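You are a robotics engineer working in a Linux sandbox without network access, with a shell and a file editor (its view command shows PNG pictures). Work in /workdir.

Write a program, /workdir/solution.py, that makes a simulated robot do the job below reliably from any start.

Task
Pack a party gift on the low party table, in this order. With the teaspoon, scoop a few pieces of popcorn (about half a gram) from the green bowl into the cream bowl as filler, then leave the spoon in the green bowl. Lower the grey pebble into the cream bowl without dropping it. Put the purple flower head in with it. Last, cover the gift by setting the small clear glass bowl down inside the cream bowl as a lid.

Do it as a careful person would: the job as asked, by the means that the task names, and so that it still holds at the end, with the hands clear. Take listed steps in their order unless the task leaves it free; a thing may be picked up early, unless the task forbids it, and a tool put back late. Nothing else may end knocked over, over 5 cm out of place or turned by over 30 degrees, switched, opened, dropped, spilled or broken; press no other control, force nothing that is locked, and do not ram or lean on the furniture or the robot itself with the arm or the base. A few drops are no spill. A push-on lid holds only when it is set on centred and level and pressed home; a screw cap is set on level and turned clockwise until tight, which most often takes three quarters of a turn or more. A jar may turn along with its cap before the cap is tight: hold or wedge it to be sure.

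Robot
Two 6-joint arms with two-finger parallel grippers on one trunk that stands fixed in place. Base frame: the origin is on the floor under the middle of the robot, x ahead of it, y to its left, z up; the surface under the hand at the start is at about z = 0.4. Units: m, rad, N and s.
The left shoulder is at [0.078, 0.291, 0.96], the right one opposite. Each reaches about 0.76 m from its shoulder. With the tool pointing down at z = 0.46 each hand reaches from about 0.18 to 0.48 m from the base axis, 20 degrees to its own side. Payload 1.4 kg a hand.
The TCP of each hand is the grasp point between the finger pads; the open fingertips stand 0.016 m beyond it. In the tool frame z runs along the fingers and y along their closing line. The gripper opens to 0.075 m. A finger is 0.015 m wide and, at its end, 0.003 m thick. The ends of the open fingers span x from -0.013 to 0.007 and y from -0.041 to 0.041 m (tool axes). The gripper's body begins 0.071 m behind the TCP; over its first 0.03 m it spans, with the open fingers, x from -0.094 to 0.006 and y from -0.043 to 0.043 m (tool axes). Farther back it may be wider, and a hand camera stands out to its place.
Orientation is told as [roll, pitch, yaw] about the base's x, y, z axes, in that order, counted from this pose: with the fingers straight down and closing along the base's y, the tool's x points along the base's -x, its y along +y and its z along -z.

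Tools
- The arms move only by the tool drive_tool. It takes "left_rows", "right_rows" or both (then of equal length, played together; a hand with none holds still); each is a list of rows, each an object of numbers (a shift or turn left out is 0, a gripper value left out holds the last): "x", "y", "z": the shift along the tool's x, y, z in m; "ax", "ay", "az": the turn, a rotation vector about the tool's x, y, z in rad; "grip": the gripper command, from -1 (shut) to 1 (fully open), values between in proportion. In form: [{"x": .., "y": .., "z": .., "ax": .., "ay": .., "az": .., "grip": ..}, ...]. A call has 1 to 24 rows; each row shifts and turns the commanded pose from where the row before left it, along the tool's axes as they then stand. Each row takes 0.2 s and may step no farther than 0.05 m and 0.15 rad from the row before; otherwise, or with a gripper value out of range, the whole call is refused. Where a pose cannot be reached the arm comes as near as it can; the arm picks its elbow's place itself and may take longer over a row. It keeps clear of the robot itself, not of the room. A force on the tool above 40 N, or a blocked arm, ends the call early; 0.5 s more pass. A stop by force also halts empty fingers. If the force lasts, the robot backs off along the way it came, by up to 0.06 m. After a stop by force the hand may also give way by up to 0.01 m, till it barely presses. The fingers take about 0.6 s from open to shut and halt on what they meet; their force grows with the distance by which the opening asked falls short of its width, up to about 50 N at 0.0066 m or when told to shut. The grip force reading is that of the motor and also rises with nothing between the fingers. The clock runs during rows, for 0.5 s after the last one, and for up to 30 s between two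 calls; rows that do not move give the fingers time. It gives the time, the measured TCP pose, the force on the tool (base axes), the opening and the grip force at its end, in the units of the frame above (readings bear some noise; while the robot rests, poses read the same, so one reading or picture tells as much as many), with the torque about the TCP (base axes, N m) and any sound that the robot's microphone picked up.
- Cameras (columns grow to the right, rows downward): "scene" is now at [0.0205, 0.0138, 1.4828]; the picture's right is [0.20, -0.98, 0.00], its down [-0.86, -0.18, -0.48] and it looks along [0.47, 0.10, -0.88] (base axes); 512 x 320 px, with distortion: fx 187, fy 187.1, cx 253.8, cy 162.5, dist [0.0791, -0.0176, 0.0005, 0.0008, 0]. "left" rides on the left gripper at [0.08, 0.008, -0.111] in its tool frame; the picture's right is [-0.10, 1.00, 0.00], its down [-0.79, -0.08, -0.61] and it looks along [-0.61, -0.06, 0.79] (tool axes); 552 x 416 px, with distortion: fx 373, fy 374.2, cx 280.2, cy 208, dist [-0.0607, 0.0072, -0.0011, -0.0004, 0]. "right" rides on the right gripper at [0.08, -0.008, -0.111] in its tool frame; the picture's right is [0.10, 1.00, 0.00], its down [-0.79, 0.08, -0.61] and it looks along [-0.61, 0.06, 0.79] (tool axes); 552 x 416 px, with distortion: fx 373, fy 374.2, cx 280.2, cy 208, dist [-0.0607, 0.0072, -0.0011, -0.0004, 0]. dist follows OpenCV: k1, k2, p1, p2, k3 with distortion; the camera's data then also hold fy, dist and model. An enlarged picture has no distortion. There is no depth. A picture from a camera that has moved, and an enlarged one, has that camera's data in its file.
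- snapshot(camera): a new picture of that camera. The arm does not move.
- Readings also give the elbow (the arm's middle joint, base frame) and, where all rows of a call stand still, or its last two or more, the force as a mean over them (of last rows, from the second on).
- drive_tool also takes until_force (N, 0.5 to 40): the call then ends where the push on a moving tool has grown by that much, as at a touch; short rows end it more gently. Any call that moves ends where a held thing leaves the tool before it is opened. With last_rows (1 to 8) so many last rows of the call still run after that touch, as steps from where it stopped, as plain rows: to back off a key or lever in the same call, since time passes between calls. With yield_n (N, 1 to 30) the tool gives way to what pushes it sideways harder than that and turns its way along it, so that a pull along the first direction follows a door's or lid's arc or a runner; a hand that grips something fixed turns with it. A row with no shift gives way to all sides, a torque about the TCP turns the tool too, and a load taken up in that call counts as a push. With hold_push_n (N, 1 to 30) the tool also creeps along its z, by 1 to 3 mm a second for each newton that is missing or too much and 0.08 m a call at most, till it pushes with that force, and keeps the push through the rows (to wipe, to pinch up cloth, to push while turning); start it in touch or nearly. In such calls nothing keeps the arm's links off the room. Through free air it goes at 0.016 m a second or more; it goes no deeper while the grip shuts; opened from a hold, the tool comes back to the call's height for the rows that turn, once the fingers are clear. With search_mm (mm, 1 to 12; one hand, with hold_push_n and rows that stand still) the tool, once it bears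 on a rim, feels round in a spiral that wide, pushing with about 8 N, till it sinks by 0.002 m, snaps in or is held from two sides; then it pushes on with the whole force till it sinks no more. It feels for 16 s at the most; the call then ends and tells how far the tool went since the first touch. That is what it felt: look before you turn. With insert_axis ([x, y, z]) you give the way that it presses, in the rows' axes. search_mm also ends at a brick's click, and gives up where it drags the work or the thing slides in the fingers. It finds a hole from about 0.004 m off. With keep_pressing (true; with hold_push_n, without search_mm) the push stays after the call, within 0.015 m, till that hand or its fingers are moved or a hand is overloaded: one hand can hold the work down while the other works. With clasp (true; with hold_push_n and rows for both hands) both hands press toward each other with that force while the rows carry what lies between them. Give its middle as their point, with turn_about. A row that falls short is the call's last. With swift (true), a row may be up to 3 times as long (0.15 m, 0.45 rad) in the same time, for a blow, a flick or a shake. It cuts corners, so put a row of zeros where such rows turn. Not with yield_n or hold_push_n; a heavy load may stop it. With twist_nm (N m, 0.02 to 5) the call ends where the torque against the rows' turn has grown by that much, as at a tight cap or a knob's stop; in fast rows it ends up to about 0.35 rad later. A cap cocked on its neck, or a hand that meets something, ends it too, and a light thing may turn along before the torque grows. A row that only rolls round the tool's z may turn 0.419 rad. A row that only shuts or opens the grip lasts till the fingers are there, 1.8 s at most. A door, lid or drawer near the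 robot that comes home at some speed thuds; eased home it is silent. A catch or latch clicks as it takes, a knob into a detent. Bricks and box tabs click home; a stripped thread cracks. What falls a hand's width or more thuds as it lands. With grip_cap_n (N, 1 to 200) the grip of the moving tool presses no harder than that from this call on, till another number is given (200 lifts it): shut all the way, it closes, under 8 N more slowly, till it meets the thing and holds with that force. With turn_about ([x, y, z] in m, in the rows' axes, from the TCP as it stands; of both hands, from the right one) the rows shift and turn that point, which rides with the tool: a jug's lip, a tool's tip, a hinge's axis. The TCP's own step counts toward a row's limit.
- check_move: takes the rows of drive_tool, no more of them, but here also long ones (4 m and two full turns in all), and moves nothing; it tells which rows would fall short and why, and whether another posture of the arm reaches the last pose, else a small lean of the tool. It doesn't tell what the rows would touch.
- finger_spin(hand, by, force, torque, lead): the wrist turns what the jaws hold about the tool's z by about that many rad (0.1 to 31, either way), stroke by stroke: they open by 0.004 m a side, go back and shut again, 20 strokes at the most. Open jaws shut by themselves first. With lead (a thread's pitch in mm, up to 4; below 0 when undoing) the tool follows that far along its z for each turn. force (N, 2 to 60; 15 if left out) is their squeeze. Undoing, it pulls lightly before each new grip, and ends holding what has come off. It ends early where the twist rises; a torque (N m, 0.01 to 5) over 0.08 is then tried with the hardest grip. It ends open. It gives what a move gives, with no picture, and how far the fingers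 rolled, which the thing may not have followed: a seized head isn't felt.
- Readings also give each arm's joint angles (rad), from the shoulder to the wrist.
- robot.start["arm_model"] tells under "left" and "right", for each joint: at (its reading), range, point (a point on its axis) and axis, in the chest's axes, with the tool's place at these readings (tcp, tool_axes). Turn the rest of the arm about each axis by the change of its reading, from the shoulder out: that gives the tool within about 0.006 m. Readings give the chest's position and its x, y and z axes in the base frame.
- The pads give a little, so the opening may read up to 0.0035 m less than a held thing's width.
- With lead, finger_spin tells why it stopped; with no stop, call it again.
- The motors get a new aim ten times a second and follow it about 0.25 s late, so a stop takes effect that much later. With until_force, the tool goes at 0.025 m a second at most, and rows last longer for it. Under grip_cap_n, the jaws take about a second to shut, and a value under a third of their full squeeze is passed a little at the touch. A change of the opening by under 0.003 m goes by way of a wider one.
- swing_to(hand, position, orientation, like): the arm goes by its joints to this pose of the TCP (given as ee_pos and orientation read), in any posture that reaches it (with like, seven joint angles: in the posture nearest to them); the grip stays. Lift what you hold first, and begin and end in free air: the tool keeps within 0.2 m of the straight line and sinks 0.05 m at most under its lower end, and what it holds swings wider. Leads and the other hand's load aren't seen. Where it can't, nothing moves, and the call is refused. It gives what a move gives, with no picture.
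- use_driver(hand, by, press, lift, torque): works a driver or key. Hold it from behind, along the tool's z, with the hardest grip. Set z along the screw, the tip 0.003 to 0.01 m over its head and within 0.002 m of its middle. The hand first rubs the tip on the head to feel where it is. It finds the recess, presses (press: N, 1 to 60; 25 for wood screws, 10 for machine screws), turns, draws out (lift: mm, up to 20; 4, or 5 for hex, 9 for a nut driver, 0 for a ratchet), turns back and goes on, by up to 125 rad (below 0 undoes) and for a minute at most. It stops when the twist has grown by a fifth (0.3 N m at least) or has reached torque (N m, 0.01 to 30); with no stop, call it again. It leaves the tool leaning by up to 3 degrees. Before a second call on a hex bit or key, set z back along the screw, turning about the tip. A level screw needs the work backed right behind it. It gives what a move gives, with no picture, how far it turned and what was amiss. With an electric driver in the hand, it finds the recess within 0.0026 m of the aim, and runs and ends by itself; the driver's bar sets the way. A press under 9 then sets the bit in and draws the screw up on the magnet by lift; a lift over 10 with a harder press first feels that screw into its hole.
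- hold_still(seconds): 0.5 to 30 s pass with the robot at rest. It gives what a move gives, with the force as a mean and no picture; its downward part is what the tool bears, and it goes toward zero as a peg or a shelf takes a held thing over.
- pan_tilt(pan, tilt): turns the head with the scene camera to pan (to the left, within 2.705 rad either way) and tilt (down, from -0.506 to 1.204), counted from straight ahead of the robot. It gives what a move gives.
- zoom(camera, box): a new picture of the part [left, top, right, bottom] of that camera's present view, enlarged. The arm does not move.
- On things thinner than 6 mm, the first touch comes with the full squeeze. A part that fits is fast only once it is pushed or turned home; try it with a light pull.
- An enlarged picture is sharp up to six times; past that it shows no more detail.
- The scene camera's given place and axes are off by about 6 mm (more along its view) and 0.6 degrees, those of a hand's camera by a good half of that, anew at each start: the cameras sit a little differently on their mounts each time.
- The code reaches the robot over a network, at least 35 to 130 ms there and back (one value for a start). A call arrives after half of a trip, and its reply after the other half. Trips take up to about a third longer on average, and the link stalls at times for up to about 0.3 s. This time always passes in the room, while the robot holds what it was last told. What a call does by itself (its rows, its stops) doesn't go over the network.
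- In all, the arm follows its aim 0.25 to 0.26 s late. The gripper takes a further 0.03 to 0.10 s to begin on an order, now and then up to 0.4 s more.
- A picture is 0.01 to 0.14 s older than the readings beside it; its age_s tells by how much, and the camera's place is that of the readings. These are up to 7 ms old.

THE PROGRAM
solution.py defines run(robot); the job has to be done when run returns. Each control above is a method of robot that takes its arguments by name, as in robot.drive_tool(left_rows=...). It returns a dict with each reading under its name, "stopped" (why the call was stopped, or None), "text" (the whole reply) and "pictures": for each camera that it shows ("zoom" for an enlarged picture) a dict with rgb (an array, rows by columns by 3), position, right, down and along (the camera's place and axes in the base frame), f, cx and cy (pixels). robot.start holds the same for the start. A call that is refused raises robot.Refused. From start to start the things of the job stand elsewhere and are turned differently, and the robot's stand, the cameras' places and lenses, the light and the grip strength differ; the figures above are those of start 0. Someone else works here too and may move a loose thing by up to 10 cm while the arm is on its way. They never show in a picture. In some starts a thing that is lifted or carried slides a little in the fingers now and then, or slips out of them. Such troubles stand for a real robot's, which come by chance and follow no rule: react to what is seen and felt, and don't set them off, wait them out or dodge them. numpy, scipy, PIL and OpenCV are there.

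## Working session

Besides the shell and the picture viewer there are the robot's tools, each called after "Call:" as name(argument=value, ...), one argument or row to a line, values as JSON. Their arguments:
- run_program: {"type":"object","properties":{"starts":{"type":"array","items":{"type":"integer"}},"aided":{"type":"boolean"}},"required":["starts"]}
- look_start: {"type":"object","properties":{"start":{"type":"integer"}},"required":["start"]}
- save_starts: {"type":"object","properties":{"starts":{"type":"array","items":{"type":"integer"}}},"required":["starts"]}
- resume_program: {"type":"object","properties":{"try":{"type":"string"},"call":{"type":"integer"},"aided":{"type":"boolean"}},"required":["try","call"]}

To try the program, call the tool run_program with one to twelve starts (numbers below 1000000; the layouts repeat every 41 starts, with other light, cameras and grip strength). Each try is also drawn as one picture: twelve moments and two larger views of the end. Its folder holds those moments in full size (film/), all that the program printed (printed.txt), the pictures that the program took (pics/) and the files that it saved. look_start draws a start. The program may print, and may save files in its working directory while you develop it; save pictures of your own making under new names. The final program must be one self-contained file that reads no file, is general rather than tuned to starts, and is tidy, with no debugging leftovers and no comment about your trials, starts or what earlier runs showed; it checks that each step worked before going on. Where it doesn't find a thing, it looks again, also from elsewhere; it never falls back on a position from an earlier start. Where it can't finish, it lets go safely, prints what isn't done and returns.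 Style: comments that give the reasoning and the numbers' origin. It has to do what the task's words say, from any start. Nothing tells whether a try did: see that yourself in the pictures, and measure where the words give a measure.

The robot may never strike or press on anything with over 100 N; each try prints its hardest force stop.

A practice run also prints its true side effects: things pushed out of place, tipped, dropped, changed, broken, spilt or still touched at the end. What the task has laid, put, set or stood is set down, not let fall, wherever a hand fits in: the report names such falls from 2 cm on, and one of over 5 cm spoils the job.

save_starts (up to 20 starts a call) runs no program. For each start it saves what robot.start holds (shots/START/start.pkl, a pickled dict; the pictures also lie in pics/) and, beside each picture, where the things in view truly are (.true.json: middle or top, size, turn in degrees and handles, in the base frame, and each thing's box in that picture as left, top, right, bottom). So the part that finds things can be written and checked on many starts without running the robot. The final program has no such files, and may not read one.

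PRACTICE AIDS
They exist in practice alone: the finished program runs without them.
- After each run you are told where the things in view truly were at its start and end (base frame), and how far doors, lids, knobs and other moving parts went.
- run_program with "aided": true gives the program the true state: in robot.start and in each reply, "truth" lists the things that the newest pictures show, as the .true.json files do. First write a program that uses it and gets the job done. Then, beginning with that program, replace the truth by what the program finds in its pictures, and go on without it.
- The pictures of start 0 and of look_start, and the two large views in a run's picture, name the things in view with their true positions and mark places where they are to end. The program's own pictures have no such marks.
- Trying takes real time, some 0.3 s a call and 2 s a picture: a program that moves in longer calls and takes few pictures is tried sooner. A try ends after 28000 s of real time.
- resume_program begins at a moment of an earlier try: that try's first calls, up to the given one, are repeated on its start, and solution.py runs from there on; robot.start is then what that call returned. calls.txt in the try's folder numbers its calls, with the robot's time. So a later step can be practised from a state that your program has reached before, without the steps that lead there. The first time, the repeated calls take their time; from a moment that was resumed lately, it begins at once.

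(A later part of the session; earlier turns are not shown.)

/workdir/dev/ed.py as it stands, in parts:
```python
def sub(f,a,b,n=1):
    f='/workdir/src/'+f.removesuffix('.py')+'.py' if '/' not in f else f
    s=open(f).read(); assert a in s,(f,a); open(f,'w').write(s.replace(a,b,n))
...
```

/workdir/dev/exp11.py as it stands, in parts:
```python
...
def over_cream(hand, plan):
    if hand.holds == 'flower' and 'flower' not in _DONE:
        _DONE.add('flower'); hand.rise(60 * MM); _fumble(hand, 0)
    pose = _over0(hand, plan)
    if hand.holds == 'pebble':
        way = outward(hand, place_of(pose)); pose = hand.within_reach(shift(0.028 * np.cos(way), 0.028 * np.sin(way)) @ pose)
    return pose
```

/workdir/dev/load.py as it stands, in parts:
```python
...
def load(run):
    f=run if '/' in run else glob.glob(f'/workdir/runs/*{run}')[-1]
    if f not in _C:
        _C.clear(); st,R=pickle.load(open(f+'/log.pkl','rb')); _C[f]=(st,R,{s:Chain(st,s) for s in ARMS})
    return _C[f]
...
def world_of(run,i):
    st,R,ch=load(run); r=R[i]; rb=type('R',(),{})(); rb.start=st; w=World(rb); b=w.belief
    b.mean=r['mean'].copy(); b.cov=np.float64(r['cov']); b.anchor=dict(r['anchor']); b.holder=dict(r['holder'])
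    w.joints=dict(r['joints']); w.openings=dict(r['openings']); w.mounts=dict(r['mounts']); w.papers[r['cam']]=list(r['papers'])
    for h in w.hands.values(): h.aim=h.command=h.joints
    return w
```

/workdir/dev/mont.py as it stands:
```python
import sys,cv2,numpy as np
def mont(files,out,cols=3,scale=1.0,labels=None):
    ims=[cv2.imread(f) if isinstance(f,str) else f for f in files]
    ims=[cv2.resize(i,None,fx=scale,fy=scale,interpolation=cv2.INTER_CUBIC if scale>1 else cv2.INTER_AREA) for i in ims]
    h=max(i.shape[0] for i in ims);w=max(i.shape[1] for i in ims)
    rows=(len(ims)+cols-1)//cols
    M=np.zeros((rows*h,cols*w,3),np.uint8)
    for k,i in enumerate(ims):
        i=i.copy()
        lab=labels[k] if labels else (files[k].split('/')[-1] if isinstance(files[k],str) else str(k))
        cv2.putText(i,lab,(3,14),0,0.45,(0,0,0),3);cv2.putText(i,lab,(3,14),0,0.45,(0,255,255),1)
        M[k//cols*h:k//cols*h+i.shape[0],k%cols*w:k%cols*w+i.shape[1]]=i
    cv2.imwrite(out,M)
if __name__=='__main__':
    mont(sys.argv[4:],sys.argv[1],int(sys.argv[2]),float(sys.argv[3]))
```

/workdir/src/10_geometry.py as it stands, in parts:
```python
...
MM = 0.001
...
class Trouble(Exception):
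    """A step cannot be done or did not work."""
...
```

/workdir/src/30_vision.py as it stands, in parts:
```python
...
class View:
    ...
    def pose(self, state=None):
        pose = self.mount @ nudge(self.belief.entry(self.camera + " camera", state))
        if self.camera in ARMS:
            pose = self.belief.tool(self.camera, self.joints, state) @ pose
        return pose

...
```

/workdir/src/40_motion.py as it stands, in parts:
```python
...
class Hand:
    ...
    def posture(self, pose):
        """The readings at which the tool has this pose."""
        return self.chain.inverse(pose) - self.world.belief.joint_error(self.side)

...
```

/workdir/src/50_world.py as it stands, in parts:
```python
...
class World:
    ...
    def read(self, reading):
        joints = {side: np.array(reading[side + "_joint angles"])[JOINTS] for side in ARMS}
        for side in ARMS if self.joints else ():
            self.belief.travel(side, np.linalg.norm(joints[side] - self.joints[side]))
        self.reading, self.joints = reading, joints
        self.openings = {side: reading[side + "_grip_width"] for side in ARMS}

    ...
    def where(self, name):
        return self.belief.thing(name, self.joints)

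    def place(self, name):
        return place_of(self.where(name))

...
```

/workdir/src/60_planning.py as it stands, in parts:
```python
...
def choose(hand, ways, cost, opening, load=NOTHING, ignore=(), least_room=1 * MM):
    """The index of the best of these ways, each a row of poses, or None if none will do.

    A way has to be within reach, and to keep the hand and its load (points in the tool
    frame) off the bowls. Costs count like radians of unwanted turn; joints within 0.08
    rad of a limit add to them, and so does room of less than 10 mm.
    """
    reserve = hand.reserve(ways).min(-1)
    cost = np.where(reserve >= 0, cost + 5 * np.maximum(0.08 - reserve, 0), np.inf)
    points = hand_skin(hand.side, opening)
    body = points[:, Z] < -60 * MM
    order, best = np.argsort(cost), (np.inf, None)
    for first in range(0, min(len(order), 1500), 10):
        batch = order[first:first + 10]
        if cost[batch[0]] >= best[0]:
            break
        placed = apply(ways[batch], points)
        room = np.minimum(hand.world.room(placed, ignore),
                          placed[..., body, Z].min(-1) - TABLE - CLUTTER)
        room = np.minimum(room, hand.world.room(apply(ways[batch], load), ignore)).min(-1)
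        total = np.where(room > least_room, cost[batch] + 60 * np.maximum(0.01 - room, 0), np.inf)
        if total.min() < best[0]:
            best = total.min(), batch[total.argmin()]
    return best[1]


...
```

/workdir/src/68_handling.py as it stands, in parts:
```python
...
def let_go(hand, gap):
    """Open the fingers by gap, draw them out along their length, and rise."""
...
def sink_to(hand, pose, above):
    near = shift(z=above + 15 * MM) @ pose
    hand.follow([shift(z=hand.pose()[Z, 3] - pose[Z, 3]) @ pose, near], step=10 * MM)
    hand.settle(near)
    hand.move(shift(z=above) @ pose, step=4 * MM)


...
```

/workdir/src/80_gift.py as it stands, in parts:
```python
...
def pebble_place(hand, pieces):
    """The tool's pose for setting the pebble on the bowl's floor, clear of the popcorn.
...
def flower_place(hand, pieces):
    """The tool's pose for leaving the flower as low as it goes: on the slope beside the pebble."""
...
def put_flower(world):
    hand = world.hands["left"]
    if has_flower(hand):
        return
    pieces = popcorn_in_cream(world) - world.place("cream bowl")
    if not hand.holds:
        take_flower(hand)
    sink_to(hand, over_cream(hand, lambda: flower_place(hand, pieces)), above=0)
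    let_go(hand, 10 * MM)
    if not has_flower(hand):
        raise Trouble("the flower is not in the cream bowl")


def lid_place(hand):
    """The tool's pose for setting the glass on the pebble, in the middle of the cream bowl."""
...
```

```bash
cd /workdir; cat src/70_spoon.py
```

```text
# --------------------------------------------------------------------------- the spoon

SPOON_TIP = SPOON_LINE[0] * [1, 0, 1]
HOLD_AT = -15 * MM  # 85 mm from the tip: the fingers stay above the rim, the handle is 6 mm wide
SPOON_GAP = 22 * MM  # by which the fingers are wider than the spoon as they go down around it


def spoon_section(along):
    """The spoon's width and height at these places along it."""
    return (np.interp(along, SPOON_LINE[::-1, X], SPOON_LINE[::-1, k]) * f
            for k, f in ((Y, 2), (Z, 1)))


def spoon_grasps(along, lean, spin=0.0, tilt=0.0):
    """Grasps across the spoon, leaning toward its tip, with the fingertips on the table."""
    along = along + 0 * lean
    _, height = spoon_section(along)
    return pinch(turn(X, tilt) @ aimed(0.0, lean, spin), 28 * MM, np.c_[along, 0 * along, height])


# The grasps that scoop: the hand leans forward, so it stands upright when the spoon dips.
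SCOOPING_LEANS = np.arange(20, 41, 5) * DEG
SCOOPING_GRASPS = spoon_grasps(HOLD_AT, SCOOPING_LEANS)
# The frame on the handle where they hold it, and how far it may be from its place there.
PINCH_POINT = shift(HOLD_AT, 0, 7.5 * MM) @ turn(Y, -9.5 * DEG)
IN_PINCH = np.array([4 * MM, 0.7 * MM, 2 * MM, 20 * DEG, 2 * DEG, 0.5 * DEG])
FLAT_PINCH = 4.9 * MM  # the fingers read 5.4-6 mm on a flat handle, and less as it rolls
HANDLE = HandleLook(PINCH_POINT)


def flatten_spoon(hand):
    """Press the handle's flat end onto the table with the nearly shut fingers.

    Once moved, the spoon tends to rest on the side of its cup, rolled by up to 20
    degrees. A pinch keeps that roll, and from there the spoon creeps onto its edge.
    """
    lean, spin = grid(np.arange(-45, 46, 15) * DEG, [0, np.pi])
    press = best_grasp(hand, "spoon", spoon_grasps(-50 * MM, lean, spin),
                       0.3 * abs(lean - 30 * DEG) + 0.1 * spin, 2 * MM)
    if press is not None:
        touch_down(hand, "spoon", press, 2 * MM)
        hand.rise(10 * MM, step=3 * MM)


def pinch_spoon(hand, grasp):
    if "spoon" in hand.world.handled:
        flatten_spoon(hand)
    width, _ = spoon_section(grasp[X, 3])
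    touch_down(hand, "spoon", grasp, width + SPOON_GAP)
    take(hand, "spoon", grasp, 200, 0.6 * width, width + 8 * MM)  # rolled on edge it is 2 mm


def look_at_hold(hand):
    """Look how the spoon sits in the fingers, and give the angle by which it is rolled.

    The handle's end curves up, so a roll bends its outline; over bare paper that tells the
    roll to 5 degrees. The end's place tells how far the spoon has slid along.
    """
    world = hand.world
    start = world.where("spoon") @ PINCH_POINT
    sighting = HANDLE.trace(world.view(hand.side), start, IN_PINCH)
    if not sighting or sighting.share * sighting.shown < 0.4:
        return 0.0
    slide, _, _, roll, _, _ = six_of(np.linalg.inv(start) @ sighting.pose)
    held = hand.held() @ PINCH_POINT @ shift(slide) @ np.linalg.inv(PINCH_POINT)
    world.belief.put("spoon", held, IN_HAND, hand.side)
    return abs(roll)


def moves_to_go(hand, poses, grasps):
    """For these poses of the spoon, how many more moves (3 at most) it takes till it can scoop.

    One move leads from a pose to another if the arm reaches the same grasp in both.
    """
    poses = shift(z=-5 * MM) @ poses[:, None]
    pinchable = hand.reserve(poses @ grasps) > 0.03
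    arrived, count = hand.reserve(poses @ SCOOPING_GRASPS[1:4]).max(-1) > 0.05, 0
    for _ in range(3):
        count = count + ~arrived
        arrived = arrived | pinchable @ pinchable[arrived].any(0)
    return count


def shifting_plan(hand):
    """The tool's way, from a grasp on, that brings the spoon to lie better for the hand.

    Best is with the tip pointing away from the shoulder, well within reach. The wrist
    may not turn far enough for that at once, so a move toward it counts too.
    Gives None if no part of the spoon can be pinched.
    """
    world = hand.world
    spoon = world.where("spoon")
    radius, aside, swing = grid(np.arange(0.38, 0.49, 0.025), np.arange(-0.2, 0.21, 0.05),
                                np.arange(-200, 201, 20) * DEG)
    way = outward(hand, place_of(spoon)) + aside
    step = hand.chain.base[:2] + radius[:, None] * np.c_[np.cos(way), np.sin(way)] - spoon[:2, 3]
    part, length = np.linspace(0, 1, 7), np.linalg.norm(step, axis=1)
    moves = shift(step[:, :1] * part, step[:, 1:] * part) @ spoon @ turn(Z, swing[:, None] * part)
    points = apply(moves, SKINS["spoon"][::4])
    # 45 mm beside the spoon are for the hand that takes it again.
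    free = ((world.inland(points[:, -1]).min(-1) > 15 * MM) & (world.room(points).min(-1) > 10 * MM)
            & (world.room(points[:, -1] + [0, 0, 0.05]) > 45 * MM)
            & ((abs(swing) > 0) | (length > 20 * MM)))
    askew = abs(wrap(bearing(moves[:, -1, :3, X]) - way))
    move_cost = (0.2 * askew + 0.1 * abs(swing) + 4 * length)[free]

    along, lean, spin, tilt = grid(
        MM * np.array([-42, -15, 0, 12, 47]), np.arange(-45, 46, 15) * DEG, [0, np.pi],
        np.array([-14, 0, 14]) * DEG)
    grasps = spoon_grasps(along, lean, spin, tilt)
    to_go = moves_to_go(hand, moves[free, -1], grasps[tilt == 0])
    move_cost += 3 * to_go + (to_go > 0) * (askew + 10 * radius)[free]
    # The handle's end is too thin, and the cup too wide, for a tilted pinch.
    usable = ((tilt == 0) | (abs(along) < 20 * MM)) & (
        hand.reserve(shift(z=-5 * MM) @ spoon @ grasps) > 0)
    grasp_cost = 2 * abs(tilt) + 0.3 * abs(lean) + 12 * abs(along)
    ways = (moves[free, None] @ grasps[usable, None]).reshape(-1, len(part), 4, 4)
    best = choose(hand, ways, (move_cost[:, None] + grasp_cost[usable]).ravel(), 50 * MM)
    return None if best is None else ways[best]


def has_spoon(world, bowl):
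    """Look with the head whether the spoon lies in this bowl."""
    if "spoon" not in world.handled or not world.stands("spoon"):
        return False
    park(world.hands["right"])
    view = world.view("scene", world.place(bowl) + [0, 0, 0.04], 0.24)
    pose = spoon_on_rim(view, world.place(bowl)) if world.see(view, bowl) else None
    if pose is not None:
        world.belief.put("spoon", pose, IN_BOWL)
    return pose is not None


def lift_out_spoon(hand):
    """Take the spoon out of a bowl into which it has slipped."""
    opening = 20 * MM
    grasp = best_grasp(hand, "spoon", SCOOPING_GRASPS, abs(SCOOPING_LEANS - 30 * DEG), opening,
                       least_room=-2 * MM)
    if grasp is None:
        raise Trouble("the spoon lies out of reach in a bowl")
    goal, source = hand.world.where("spoon") @ grasp, hand.source
    hand.grip(opening)
    hand.travel(shift(z=HOVER) @ goal)
    sink_to(hand, goal, above=0)
    take(hand, "spoon", grasp, 200, 1.5 * MM, 14 * MM)
    hand.source = source  # its place on the table
    hand.rise(HOVER, step=8 * MM)


def take_spoon(hand):
    """Take the spoon by its handle, after shifting and turning it on the table if need be."""
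    if any(has_spoon(hand.world, bowl) for bowl in BOWLS):
        return lift_out_spoon(hand)
    tolerance = 13 * DEG
    for _ in range(8):
        inspect(hand, "spoon")
        grasp = best_grasp(hand, "spoon", SCOOPING_GRASPS, abs(SCOOPING_LEANS - 30 * DEG), 30 * MM)
        if grasp is not None:
            pinch_spoon(hand, grasp)
            hand.rise(30 * MM)
            if look_at_hold(hand) < tolerance and hand.opening > FLAT_PINCH:
                return
            set_down(hand, hand.source)
            tolerance += 7 * DEG  # glare can feign a roll, and a slightly rolled spoon still scoops
            continue
        spoon, way = hand.world.where("spoon"), shifting_plan(hand)
        if way is None:
            draw_in(hand, "spoon", np.array([SPOON_CUP, SPOON_LINE[-3] * [1, 0, 1]]))
        else:
            pinch_spoon(hand, np.linalg.inv(spoon) @ way[0])
            hand.follow(shift(z=8 * MM) @ way[1:], step=12 * MM)
            hand.feel_down(20 * MM)
            let_go(hand, SPOON_GAP)
    raise Trouble("the spoon cannot be brought to lie well")


# --------------------------------------------------------------------------- the popcorn

# The arm cannot weigh so little, so the pieces are counted. A bowlful of 36 has 7 g,
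# which is 0.19 g a piece: three come nearest to half a gram.
PIECES = 3

# Ways in a bowl, by the tip's place from its foot (ahead, up; mm) and the dip in degrees.
# The tip dives into the heap, runs 4 mm over the floor and climbs the far wall, which keeps the
# pieces on the spoon while it levels. Each dip is the least at which the handle clears the rim.
DIVE = [(-8, 75, 49), (-8, 28, 49), (-5, 9, 49), (10, 8, 44), (26, 9, 38)]
SCOOP = DIVE + [(38, 14, 32), (47, 23, 26), (54, 35, 19), (59, 48, 13), (61, 62, 7), (55, 72, 5),
                (35, 60, 15), (35, 105, -5)]  # the last nod sheds what hangs over the cup's edge
LAY_DOWN = DIVE + [(28, 8, 34)]  # the handle ends 2 mm over the rim
LEVEL = -5 * DEG  # the dip at which the cup's edge is level


def way_in_green(hand, waypoints, heap=None):
    """The tool's poses along these waypoints, in the direction that suits the arm best.

    The pieces do not roll back into the lane that a scoop has cleared. So heap, a view of
    the bowl, is used to take a full one.
    """
    bowl = hand.world.place("green bowl")
    heading, roll, aside = (a[:, None] for a in grid(
        np.arange(-120, 121, 10) * DEG, np.arange(-24, 25, 12) * DEG, MM * np.array([-10, 0, 10])))
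    ahead, up, dip = (np.array(waypoints) * [MM, MM, DEG]).T
    lane = shift(*bowl) @ turn(Z, outward(hand, bowl) + heading) @ shift(0, aside)
    spoon = (lane @ shift(ahead, 0, up) @ turn(Y, dip) @ turn(X, roll * ramp(dip, 0, 49 * DEG))
             @ shift(*-SPOON_TIP))
    cost = (0.2 * abs(heading - 0.8) + abs(roll) + 15 * abs(aside))[:, 0]
    if heap:
        swept = apply(lane[:, 0], box(range(0, 41, 4), range(-10, 11, 4), [15]))
        cost -= 2 * np.nan_to_num(heap.sample(popcorn_in_green(heap), heap.pixels(swept))).mean(-1)
    return best_way(hand, spoon @ np.linalg.inv(hand.held()), cost, hand.opening)


def go_through_green(hand, waypoints, heap=None):
    hand.travel(way_in_green(hand, waypoints, heap)[0])
    if not has_stayed(hand, "green bowl"):
        raise Trouble("the green bowl is not where it was")
    look_at_hold(hand)
    way = way_in_green(hand, waypoints, heap)
    hand.follow(way[:2], step=10 * MM)
    hand.settle(way[1])
    hand.follow(way[2:], step=4 * MM, swing=2.5 * DEG, touching=True)


def carry_level(hand, pose):
    hand.move(pose, step=12 * MM, swing=3 * DEG)


def tip_back(hand, dip):
    """Dip the spoon over the green bowl (degrees), so that the topmost pieces fall back."""
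    way = way_in_green(hand, [(35, 105, -5), (25, 50, dip), (35, 105, -5)])
    carry_level(hand, way[0])
    hand.follow(way[1:], step=8 * MM, swing=4 * DEG)


def showing_pose(hand):
    """The spoon level over the green bowl's far edge: there the head sees it against the paper."""
    bowl, eye = hand.world.place("green bowl"), place_of(hand.world.mounts["scene"])
    heading = np.arange(60, 121, 10) * DEG
    cup = shift(*bowl) @ turn(Z, bearing(bowl - eye)) @ shift(50 * MM, 0, 0.135)
    spoon = cup @ turn(Z, heading) @ turn(Y, LEVEL) @ shift(*-SPOON_CUP)
    tools = spoon @ np.linalg.inv(hand.held())
    return best_way(hand, tools[:, None], abs(heading - 95 * DEG), hand.opening)[0]


def pouring_way(hand):
    """Tool poses from a level spoon over the cream bowl to one tipped by 68 degrees or more.

    The pieces are rough and cling up to about 55 degrees. The spoon goes down toward
    the far wall before it rolls, so that they fall a short way and stay together there.
    """
    bowl = hand.world.place("cream bowl")
    choices = grid(np.arange(-100, 121, 20) * DEG, np.array([0, 45]) * DEG,
                   np.array([8, 20, 32]) * MM, np.array([0, 22]) * MM,
                   np.array([30, 42, 58, 75]) * MM,
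                   np.arange(10, 71, 10) * DEG, np.arange(-80, 81, 10) * DEG)
    steep = abs(np.arccos(np.prod(np.cos(choices[-2:]), 0)) - 73 * DEG) < 5 * DEG
    heading, swing, ahead, short, up, dip, roll = (choice[steep, None] for choice in choices)
    sunk, rolled = np.array([[0, 0.4, 0.7, 0.9, 1], [0, 0, 0.2, 0.6, 1]])
    cup = (shift(*bowl) @ turn(Z, outward(hand, bowl)) @ shift(-short) @ turn(Z, heading)
           @ shift(ahead - 20 * MM * (1 - sunk**2), 0, 0.1 + sunk * (up - 0.1))
           @ turn(Z, swing * (1 - rolled)) @ turn(Y, LEVEL + sunk**2 * (dip - LEVEL))
           @ turn(X, roll * rolled))
    # Pieces may ride on the very edge of the cup. The bowl's rim is at 66 mm, and would catch them.
    riders = apart(apply(cup, box([-15, 25], [-17, 17], [14])), bowl).max((1, 2))
    cost = (15 * up + 0.2 * swing + 0.1 * abs(heading - 0.7))[:, 0] - 10 * apart(
        place_of(cup[:, -1]), bowl) + 200 * np.maximum(riders - 46 * MM, 0)
    tools = cup @ shift(*-SPOON_CUP) @ np.linalg.inv(hand.held())
    return best_way(hand, tools, cost, hand.opening, hand.load(), least_room=4 * MM)


def pour(hand):
    for _ in range(3):
        carry_level(hand, pouring_way(hand)[0])
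        if has_stayed(hand, "cream bowl"):
            way = pouring_way(hand)
            carry_level(hand, way[0])
            hand.follow(way[1:], step=8 * MM, swing=5 * DEG)
            return hand.follow(way[-2::-1], step=15 * MM)
    raise Trouble("the cream bowl is not where it was")


def view_of_cream(world):
    view = world.view("scene", world.place("cream bowl") + [0, 0, 0.03], 0.2)
    if not world.see(view, "cream bowl"):
        search(world, "cream bowl")
        raise Trouble("the cream bowl is not where it was")
    return view


def popcorn_in_cream(world):
    return pieces_in_bowl(view_of_cream(world), world.place("cream bowl"))


def popcorn_on_spoon(hand):
    world = hand.world
    carry_level(hand, showing_pose(hand))
    cup = apply(world.where("spoon"), SPOON_CUP[None])[0]
    return pieces_on_spoon(world.view("scene", cup, 0.15), cup)


def spoonful(hand, most):
    """Scoop, and tip back what is too much. Tells whether one to most pieces are on the spoon.

    The first, slight tipping leaves one layer in the cup, so that no piece hides another.
    """
    world = hand.world
    go_through_green(hand, SCOOP, world.view("scene", world.place("green bowl"), 0.2))
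    for dip in (32, 41, 49):
        tip_back(hand, dip)
        count = len(popcorn_on_spoon(hand))
        if count <= most:
            return count > 0
    return False


def scoop_popcorn(world):
    """Bring spoonfuls until the head counts enough pieces in the cream bowl."""
    hand = world.hands["right"]
    park(world.hands["left"])
    if not hand.holds:
        take_spoon(hand)
    hand.travel(showing_pose(hand))
    for scoops in range(12):
        count = len(popcorn_in_cream(world))
        if count > PIECES:
            print(f"The cream bowl has {count} pieces of popcorn instead of {PIECES}.")
        if count >= PIECES:
            return
        if hand.opening < FLAT_PINCH:
            break
        # If so many scoops have not done it, a gleam on the spoon may count as one piece too many.
        if spoonful(hand, PIECES - count + (scoops >= 8)):
            pour(hand)
            carry_level(hand, showing_pose(hand))
    set_down(hand, hand.source)  # to be taken afresh
    raise Trouble("the spoon does not bring enough popcorn")


def leave_spoon(world):
    hand = world.hands["right"]
    if has_spoon(world, "green bowl"):
        return
    if not hand.holds:
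        take_spoon(hand)
    go_through_green(hand, LAY_DOWN)
    let_go(hand, 16 * MM)
    if not has_spoon(world, "green bowl"):
        raise Trouble("the spoon is not in the green bowl")
```

```bash
cd /workdir; cat dev/load.py dev/build.sh dev/ed.py dev/debug.py dev/sum.py; ls runs | tail -20
```

```text
import glob,pickle,sys,os,json,time
sys.path.insert(0,'/workdir/dev')
for _f in sorted(glob.glob('/workdir/src/[0-9]*.py')): exec(compile(open(_f).read(),_f,'exec'))
from mont import mont
np.set_printoptions(precision=2,suppress=True,linewidth=190)
def true_poses(truth):
    out={}; B=sorted([t for t in truth if t['name']=='snack bowl'],key=lambda t:t['centre'][1])
    names={'teaspoon':'spoon','painted pebble':'pebble','fresh flower head':'flower','glass rinse bowl':'glass bowl'}
    for t in truth:
        n=names.get(t['name'])
        if t['name']=='snack bowl' and len(B)==2: n='green bowl' if t is B[0] else 'cream bowl'
        if n: out[n]=shift(t['centre'][0],t['centre'][1],t['foot_top_z'][0])@turn(Z,t['yaw']*DEG)
    return out
def draw(view,sights=(),extra=()):
    im=view.rgb[...,::-1].copy(); im[view.hidden]=im[view.hidden]//2+np.uint8([60,0,0])
    for s in sights:
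        for p in s.pixels: cv2.circle(im,(int(p[0]*4+2),int(p[1]*4+2)),4,(0,0,255),-1,shift=2)
    for P in extra:
        for p in P: cv2.circle(im,(int(p[0]*4+2),int(p[1]*4+2)),3,(0,255,0),-1,shift=2)
    return im
_C={};_P={}
def load(run):
    f=run if '/' in run else glob.glob(f'/workdir/runs/*{run}')[-1]
    if f not in _C:
        _C.clear(); st,R=pickle.load(open(f+'/log.pkl','rb')); _C[f]=(st,R,{s:Chain(st,s) for s in ARMS})
    return _C[f]
def view_of(run,i):
    st,R,ch=load(run); r=R[i]; b=Belief(ch); b.mean=r['mean'].copy(); b.cov=np.float64(r['cov']); b.anchor=dict(r['anchor']); b.holder=dict(r['holder'])
    v=View(r['pic'],r['cam'],r['mounts'][r['cam']],r['joints'],r['openings'],b,list(r.get('papers',_P.setdefault((run,r['cam']),[]))) if 'papers' in r else _P.setdefault((run,r['cam']),[])); v.rec=r; return v
def grey(m,lo,hi): return cv2.cvtColor(np.uint8(255*ramp(np.nan_to_num(m),lo,hi)),cv2.COLOR_GRAY2BGR)
def crop(im,c,h,out=300):
    M=np.float32([[out/2/h,0,out/2-c[0]*out/2/h],[0,out/2/h,out/2-c[1]*out/2/h]]); return cv2.warpAffine(im,M,(out,out),flags=cv2.INTER_LINEAR)
def world_of(run,i):
    st,R,ch=load(run); r=R[i]; rb=type('R',(),{})(); rb.start=st; w=World(rb); b=w.belief
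    b.mean=r['mean'].copy(); b.cov=np.float64(r['cov']); b.anchor=dict(r['anchor']); b.holder=dict(r['holder'])
    w.joints=dict(r['joints']); w.openings=dict(r['openings']); w.mounts=dict(r['mounts']); w.papers[r['cam']]=list(r['papers'])
    for h in w.hands.values(): h.aim=h.command=h.joints
    return w
#!/bin/bash
# build.sh [experiment.py] : joins the parts with the practice logging
cd /workdir; cat src/[0-9]*.py $1 dev/debug.py > solution.py; python3 -m py_compile solution.py && wc -l solution.py
def sub(f,a,b,n=1):
    f='/workdir/src/'+f.removesuffix('.py')+'.py' if '/' not in f else f
    s=open(f).read(); assert a in s,(f,a); open(f,'w').write(s.replace(a,b,n))
def cut(f,a,b,new=''):
    """replace from the start of a up to the start of b"""
    f='/workdir/src/'+f.removesuffix('.py')+'.py' if '/' not in f else f
    s=open(f).read(); i=s.index(a); j=s.index(b,i+1) if b else len(s); open(f,'w').write(s[:i]+new+s[j:])
# ---- practice only: logging
import pickle, time, traceback
np.set_printoptions(precision=1, suppress=True, linewidth=200)
_LOG = open('log.txt', 'w'); _REC = []; _DRV = []; _W = [None]
def say(*a):
    print('%6.1f' % (_W[0].reading['time_s'] if _W[0] else 0), *a, file=_LOG, flush=True)
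def true_poses(truth):
    out={}; B=[t for t in truth if t['name']=='snack bowl']
    names={'teaspoon':'spoon','painted pebble':'pebble','fresh flower head':'flower','glass rinse bowl':'glass bowl'}
    for t in truth:
        n=names.get(t['name'])
        if t['name']=='snack bowl' and len(B)==2: n='green bowl' if t['centre'][1]==min(b['centre'][1] for b in B) else 'cream bowl'
        if n: out[n]=shift(t['centre'][0],t['centre'][1],t['foot_top_z'][0])@turn(Z,t['yaw']*DEG)
    return out
_init = World.__init__
def _i(self, robot):
    _init(self, robot); _W[0] = self; self.truth = robot.start.get('truth'); self.tag = ''; self.npic = 0
World.__init__ = _i
_call = World.call
def _c(self, control, **a):
    r = _call(self, control, **a); b = self.belief
    if control == 'drive_tool': _DRV.append((a, self.joints, {k: v for k, v in r.items() if k.endswith(('_pos', 'orientation', 'force', 'time_s', 'stopped', 'width'))}))
    if r.get('pictures'):
        self.truth = r.get('truth'); self.npic += 1
        _REC.append(dict(cam=a['camera'], pic=list(r['pictures'].values())[0], joints=self.joints, openings=self.openings, truth=self.truth, tag=self.tag or '/'.join(_STACK[-2:]), papers=list(self.papers[a['camera']]), t=self.reading['time_s'],
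                         mean=b.mean.copy(), cov=b.cov.astype('f4'), anchor=dict(b.anchor), holder=dict(b.holder), mounts=dict(self.mounts)))
        say('PIC', len(_REC) - 1, a['camera'], _REC[-1]['tag'])
    odd = [k for k in r if ' ' in k and not k.endswith(('joint angles', 'mean force')) and k not in ('chest position', 'chest axes', 'head pan, tilt', 'stops so far') and 'joints allow' not in k and 'it has an f' not in k]
    if odd or r.get('stopped'): say('ODD', control, r.get('stopped'), {k: r[k] for k in odd})
    return r
World.call = _c
_play = Hand.play
def _p(self, postures, touching=False):
    try: _play(self, postures, touching)
    finally:
        want = self.chain.forward(np.array(postures[-1])); got = self.chain.forward(self.joints)
        say(self.side[0], 'T' if touching else ' ', 'n%d' % len(postures), 'at', place_of(self.pose()) * 1e3, 'err', (place_of(got) - place_of(want)) * 1e3, 'dq', np.nan_to_num(np.round((self.joints - postures[-1]) * 1e3)).astype(int), 'F', np.array(self.world.reading[self.side + '_ft_force']), 'w %.1f' % (self.opening * 1e3))
Hand.play = _p
_grip = Hand.grip
def _g(self, opening, force=200):
    w = _grip(self, opening, force); say(self.side[0], 'grip %.0f cap %s -> %.1f' % (opening * 1e3, force, w * 1e3), self.world.reading[self.side + '_gripper_force']); return w
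Hand.grip = _g
_learn = World.learn
def _l(self, name, s):
    v = s.view; before = np.linalg.inv(v.pose()) @ self.belief.thing(name, v.joints)
    ok = _learn(self, name, s); after = np.linalg.inv(v.pose()) @ self.belief.thing(name, v.joints); d = six_of(np.linalg.inv(before) @ after)
    say('  learn', name, 'ok' if ok else 'REJ', 'shown %.2f share %.2f' % (s.shown, s.share), 'd', d[:3] * 1e3, d[3:] / DEG, '->', self.place(name) * 1e3, '%.0f' % (bearing(self.where(name)[:3, 0]) / DEG))
    return ok
World.learn = _l
_STACK = []
def _wrap(name):
    f = globals()[name]
    def g(*a, **k):
        _STACK.append(name); say('>>', name, *[x for x in a if isinstance(x, str)])
        try:
            r = f(*a, **k)
            if name.startswith('popcorn_'): say('COUNT', name, len(r))
            if name == 'look_at_hold':
                h = a[0]; t = [t for t in _W[0].truth or [] if t['name'] == 'teaspoon']; P = _W[0].where('spoon')
                say('ROLL %.0f' % (r / DEG), 'x %.0f' % (np.linalg.inv(h.held())[X, 3] * 1e3), *(['tilt %d/%.0f' % (t[0]['tilt'], np.arccos(P[2, 2]) / DEG)] if t and P[2, 2] > 0.85 else []))
            if name == 'flower_place':
                P = r @ a[0].held(); say('PLAN flower r %.0f tilt %.0f z %.0f' % (apart(place_of(P), _W[0].place('cream bowl')) * 1e3, np.arccos(P[2, 2]) / DEG, P[2, 3] * 1e3 - 400), (place_of(P) - _W[0].place('cream bowl')) * 1e3)
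            if name == 'has_stayed' and not r: say('NOT STAYED')
            return r
        except Trouble as e: say('TROUBLE', name, e); raise
        finally: _STACK.pop()
    g.__name__ = name; globals()[name] = g
for _n in 'seat tip_back has_flower flower_place flatten_spoon set_down give_up look_at_hold find_things search calibrate inspect has_stayed take_spoon pinch_spoon shifting_plan go_through_green pour popcorn_in_cream popcorn_on_spoon scoop_popcorn leave_spoon make_way rake_flower take_pebble lower_pebble draw_in take_flower put_flower take_glass set_lid over_cream is_in_cream has_spoon lift_out_spoon recover let_go'.split():
    if _n in globals(): _wrap(_n)
STEPS = [(globals()[f.__name__], t) for f, t in STEPS]
_feel = Hand.feel_down
def _f(self, *a, **k):
    r = _feel(self, *a, **k); say('TOUCH', r, 'tip %.1f' % ((fingertips(self.pose(), self.opening)[:, Z].min() - TABLE) * 1e3), 'load %.1f' % ((apply(self.pose(), self.load())[:, Z].min() - TABLE) * 1e3) if self.holds else ''); return r
Hand.feel_down = _f
_view = World.view
_NAMES = {'spoon': 'teaspoon', 'pebble': 'painted pebble', 'flower': 'fresh flower head', 'glass bowl': 'glass rinse bowl'}
def _v(self, *a, **k):
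    v = _view(self, *a, **k)
    for h in self.hands.values():
        for t in (self.truth or []):
            if h.holds and t['name'] == _NAMES.get(h.holds):
                P = self.where(h.holds); T = true_poses(self.truth); off = next((place_of(T[b]) - self.place(b) for b in BOWLS[::-1] if b in T), np.zeros(3))
                say('HELD', h.holds, 'true-believed', (np.array(t['centre']) - off - apply(P, np.array([[0, 0, t['size'][2] / 2]]))[0]) * 1e3, 'yaw', t['yaw'], '%.0f' % (bearing(P[:3, 0]) / DEG), 'tilt', t['tilt'], '%.0f' % (np.arccos(min(P[2, 2], 1)) / DEG), 'w %.1f' % (h.opening * 1e3))
    return v
World.view = _v
ATTEMPTS = 1 if "spill" in globals() else 3
_run = run
def run(robot):
    try:
        _run(robot); w = _W[0]; w.tag = 'END'; w.view("scene", w.place("cream bowl") + [0, 0, 0.03], 0.3)
    except Exception:
        say(traceback.format_exc()); print("CRASH", traceback.format_exc()[-120:])
    finally: pickle.dump((robot.start, _REC), open('log.pkl', 'wb')); pickle.dump(_DRV, open('drv.pkl', 'wb'))
# sum.py runnumber : one line per start with what happened
import sys,glob,re
for f in sorted(glob.glob(f'/workdir/runs/{int(sys.argv[1]):03d}_start*/log.txt'),key=lambda f:int(f.split('start')[1].split('/')[0])):
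    o=[]; last=None
    for l in open(f):
        t=l[:6].strip(); l=l[7:].strip(); m=None
        if l.startswith('COUNT'): m=('s' if 'spoon' in l else 'c')+l.split()[-1]
        elif l.startswith('TROUBLE'):
            m=f"[{t} {l[8:]}]"; key=(t,l.split(' ',2)[2])
            if key==last: m=None
            last=key
        elif l.startswith('ODD'): m=f'[{t} {l[:150]}]'
        elif l.startswith('NOT STAYED'): m=f'moved@{t}'
        elif re.match(r'>> (draw_in|shifting_plan|make_way|rake_flower|search|set_down|give_up|flatten_spoon)',l) and float(t)>20: m=l.split()[1]
        elif re.match(r'. grip 0 ',l): m='w'+l.split()[-2]
        elif l.startswith('TOUCH') and 'load' in l: m=('T' if 'True' in l else 'F')+l.split()[-1]
        elif l.startswith('ROLL'): m='r'+l[5:].replace(' x ','x').replace(' tilt ','t') if 'tilt' in l else None
        elif l.startswith('NOTE'): m=f'<{l[5:]}>'
        elif l.startswith('HELD'):
            v=[float(x) for x in re.findall(r'-?\d+\.?\d*',l)]
            if max(map(abs,v[:3]))>16 or abs(v[5]-v[6])>12: m=f'[{t} {" ".join(l.split()[1:])}]'.replace('true-believed ','')
        elif 'Error' in l: m=l
        if m: o.append(m)
    print(f.split('/')[-2][4:],' '.join(o)[:900])
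034_start127115
034_start127413
034_start127701
034_start127989
034_start128277
034_start128565
034_start128853
034_start129141
034_start129429
034_start129717
034_start130005
034_start130293
035_start127413
035_start128277
035_start128853
035_start129429
035_start37
035_start38
036_start38
037_start38
```

```bash
cd /workdir; cp -r src /tmp/src_before_elbow; cat > /tmp/off.py <<'EOF'
import sys
exec(open('/workdir/dev/load.py').read())
_choose0=choose
def choose_e(hand, ways, cost, *a, **k):
    bend=np.nan_to_num(hand.posture(ways)[...,2]).min(-1)
    return _choose0(hand, ways, cost+W*np.maximum(0.8-bend,0)**2, *a, **k)
choose=choose_e
import glob
for run in sorted(glob.glob('/workdir/runs/03[0345]_start*')):
    st,R,ch=load(run); out=[]
    seen=set()
    for i,r in enumerate(R):
        held=[n for n in r['holder'] if r['holder'][n]=='left']
        if r['cam']=='left' and held and 'over_cream' in r['tag'] and held[0] not in seen:
            seen.add(held[0]); w=world_of(run,i); h=w.hands['left']; pieces=np.array([[0.02,0.0,0.01],[0.03,0.01,0.01],[0.025,-0.012,0.01]])
            res=[]
            for W in (0,20):
                try:
                    p={'pebble':lambda:pebble_place(h,pieces),'flower':lambda:flower_place(h,pieces),'glass bowl':lambda:lid_place(h)}[held[0]]()
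                    P=p@h.held()
                    res.append('%.2f/z%.0f'%(h.posture(p)[2],P[2,3]*1e3-400))
                except Trouble: res.append('none')
            out.append(held[0][:3]+' '+'>'.join(res))
    print(run.split('/')[-1],'x%.2f'%w.place('cream bowl')[0],' | '.join(out),flush=True)
EOF
timeout 500 python3 /tmp/off.py
```

```text
030_start123003 x0.44 peb 1.14/z4>1.14/z4 | flo 0.55/z33>0.79/z37 | gla 1.63/z28>1.63/z28
030_start205004 x0.44 peb 1.02/z4>1.02/z4 | flo 1.08/z35>1.08/z35 | gla 1.55/z28>1.55/z28
030_start287005 x0.40 peb 1.15/z5>1.15/z5 | flo 1.36/z35>1.36/z35 | gla 1.76/z28>1.76/z28
030_start369006 x0.37 peb 1.06/z4>1.06/z4 | flo 1.29/z33>1.29/z33 | gla 1.74/z28>1.74/z28
030_start41000 x0.44 peb 1.02/z4>1.02/z4 | flo 0.64/z40>0.81/z36 | gla 1.47/z28>1.47/z28
030_start41001 x0.36 peb 1.12/z6>1.12/z6 | flo 1.26/z33>1.26/z33 | gla 1.68/z28>1.68/z28
030_start451007 x0.36 peb 1.28/z5>1.28/z5 | flo 1.41/z31>1.41/z31 | gla 1.84/z28>1.84/z28
030_start533008 x0.45 peb 1.03/z4>1.03/z4 | flo 1.11/z34>1.11/z34 | gla 1.52/z28>1.52/z28
030_start615009 x0.44 peb 0.94/z4>0.94/z4 | flo 0.64/z36>0.84/z36 | gla 1.43/z28>1.43/z28
030_start697012 x0.37 peb 1.30/z4>1.30/z4 | flo 1.07/z33>1.07/z33 | gla 1.59/z28>1.59/z28
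030_start779013 x0.36 peb 1.54/z4>1.54/z4 | flo 1.02/z22>1.02/z22 | gla 1.98/z28>1.98/z28
030_start82002 x0.43 peb 1.14/z4>1.14/z4 | flo 1.11/z37>1.11/z37 | gla 1.66/z28>1.66/z28
033_start82055 x0.46 peb 1.04/z4>1.04/z4 | flo 0.97/z32>0.97/z32 | gla 1.43/z28>1.43/z28
033_start82097 x0.49 peb 0.91/z5>0.91/z5 | flo 0.75/z33>0.75/z33 | gla 1.47/z28>1.47/z28
033_start82139 x0.46 peb 0.77/z4>0.77/z4 | flo 0.83/z33>0.83/z33 | gla 1.31/z28>1.31/z28
033_start82181 x0.44 peb 1.00/z4>1.00/z4 | flo 0.90/z33>0.90/z33 | gla 1.46/z28>1.46/z28
033_start82223 x0.40 peb 1.28/z4>1.28/z4 | flo 0.96/z32>0.96/z32 | gla 1.74/z28>1.74/z28
033_start82265 x0.36 peb 1.09/z4>1.09/z4 | flo 1.29/z33>1.29/z33 | gla 1.73/z28>1.73/z28
033_start82307 x0.44 peb 0.98/z4>0.98/z4 | flo 1.02/z32>1.02/z32 | gla 1.45/z28>1.45/z28
033_start82349 x0.33 peb 1.43/z6>1.43/z6 | flo 1.20/z33>1.20/z33 | gla 1.94/z28>1.94/z28
033_start82391 x0.45 peb 1.01/z4>1.01/z4 | flo 0.66/z33>0.86/z37 | gla 1.52/z28>1.52/z28
033_start82433 x0.34 peb 0.74/z4>0.74/z4 | flo 1.28/z36>1.28/z36 | gla 1.74/z28>1.74/z28
033_start82475 x0.44 peb 1.08/z5>1.08/z5 | flo 0.71/z20>1.07/z35 | gla 1.69/z28>1.69/z28
033_start82517 x0.39 peb 1.06/z4>1.06/z4 | flo 0.78/z32>0.78/z32 | gla 1.60/z28>1.60/z28
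034_start127115 x0.49 peb 0.92/z4>0.92/z4 | flo 0.57/z33>0.80/z33 | gla 1.47/z28>1.47/z28
034_start127413 x0.41 peb 1.33/z5>1.33/z5 | flo 1.05/z35>1.05/z35 | gla 1.84/z28>1.84/z28
034_start127701 x0.36 peb 1.36/z4>1.36/z4 | flo 1.21/z31>1.21/z31 | gla 1.78/z28>1.78/z28
034_start127989 x0.40 peb 1.32/z4>1.32/z4 | flo 1.41/z33>1.41/z33 | gla 1.83/z28>1.83/z28
034_start128277 x0.37 peb 1.30/z4>1.30/z4 | flo 1.23/z30>1.23/z30 | gla 1.85/z28>1.85/z28
034_start128565 x0.49 peb 1.07/z4>1.07/z4 | flo 0.76/z30>0.90/z32 | gla 1.48/z28>1.48/z28
034_start128853 x0.43 peb 1.11/z4>1.11/z4 | flo 1.09/z32>1.09/z32 | gla 1.65/z28>1.65/z28
034_start129141 x0.43 peb 1.12/z4>1.12/z4 | flo 1.24/z34>1.24/z34 | gla 1.59/z28>1.59/z28
034_start129429 x0.48 peb 1.00/z4>1.00/z4 | flo 0.77/z27>0.80/z27 | gla 1.41/z28>1.41/z28
034_start129717 x0.44 peb 0.90/z4>0.90/z4 | flo 0.72/z35>0.72/z35 | gla 1.62/z28>1.62/z28
034_start130005 x0.47 peb 0.90/z4>0.90/z4 | flo 0.83/z34>0.83/z34 | gla 1.47/z28>1.47/z28
034_start130293 x0.37 peb 1.40/z4>1.40/z4 | flo 1.24/z32>1.24/z32 | gla 1.89/z28>1.89/z28
035_start127413 x0.41 peb 1.34/z4>1.34/z4 | flo 0.92/z30>0.92/z30 | gla 1.79/z28>1.79/z28
035_start128277 x0.37 peb 1.31/z5>1.31/z5 | flo 1.25/z27>1.25/z27 | gla 1.84/z28>1.84/z28
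035_start128853 x0.43 peb 1.12/z4>1.12/z4 | flo 0.64/z28>0.79/z29 | gla 1.65/z28>1.65/z28
035_start129429 x0.48 peb 1.03/z4>1.03/z4 | flo 0.75/z34>0.75/z34 | gla 1.46/z28>1.46/z28
035_start37 x0.43 peb 1.02/z6>1.02/z6 | flo 0.63/z31>0.86/z30 | gla 1.44/z28>1.44/z28
035_start38 x0.48 peb 0.88/z4>0.88/z4 | flo 0.78/z37>0.78/z37
```

```bash
cd /workdir; python3 - <<'EOF'
exec(open('dev/ed.py').read())
sub('60_planning','''    rad of a limit add to them, and so does room of less than 10 mm.
    """
    reserve = hand.reserve(ways).min(-1)
    cost = np.where(reserve >= 0, cost + 5 * np.maximum(0.08 - reserve, 0), np.inf)
''','''    rad of a limit add to them, and so does room of less than 10 mm. So does a stretched
    arm: with the elbow bent by less than 0.6 rad, the tool can stray by centimetres.
    """
    reserve, elbow = hand.reserve(ways).min(-1), hand.posture(ways)[..., 2].min(-1)
    strain = 5 * np.maximum(0.08 - reserve, 0) + 20 * np.maximum(0.8 - elbow, 0) ** 2
    cost = np.where(reserve >= 0, cost + strain, np.inf)
''')
sub('80_gift','''    sink_to(hand, over_cream(hand, lambda: flower_place(hand, pieces)), above=0)
    let_go(hand, 10 * MM)
''','''    pose = over_cream(hand, lambda: flower_place(hand, pieces))
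    sink_to(hand, pose, above=0)
    if hand.pose()[Z, 3] - pose[Z, 3] > 12 * MM:  # it is too light to be felt, and must not fall
        raise Trouble("the flower did not get down into the cream bowl")
    let_go(hand, 10 * MM)
''')
EOF
dev/build.sh; awk 'length>100' src/*.py; python3 -c "
print([41*(4000+7*i)+l for i,l in enumerate([38,33,37,30,15,27,38,33])])"
```

```text
2354 solution.py
[164038, 164320, 164611, 164891, 165163, 165462, 165760, 166042]
```

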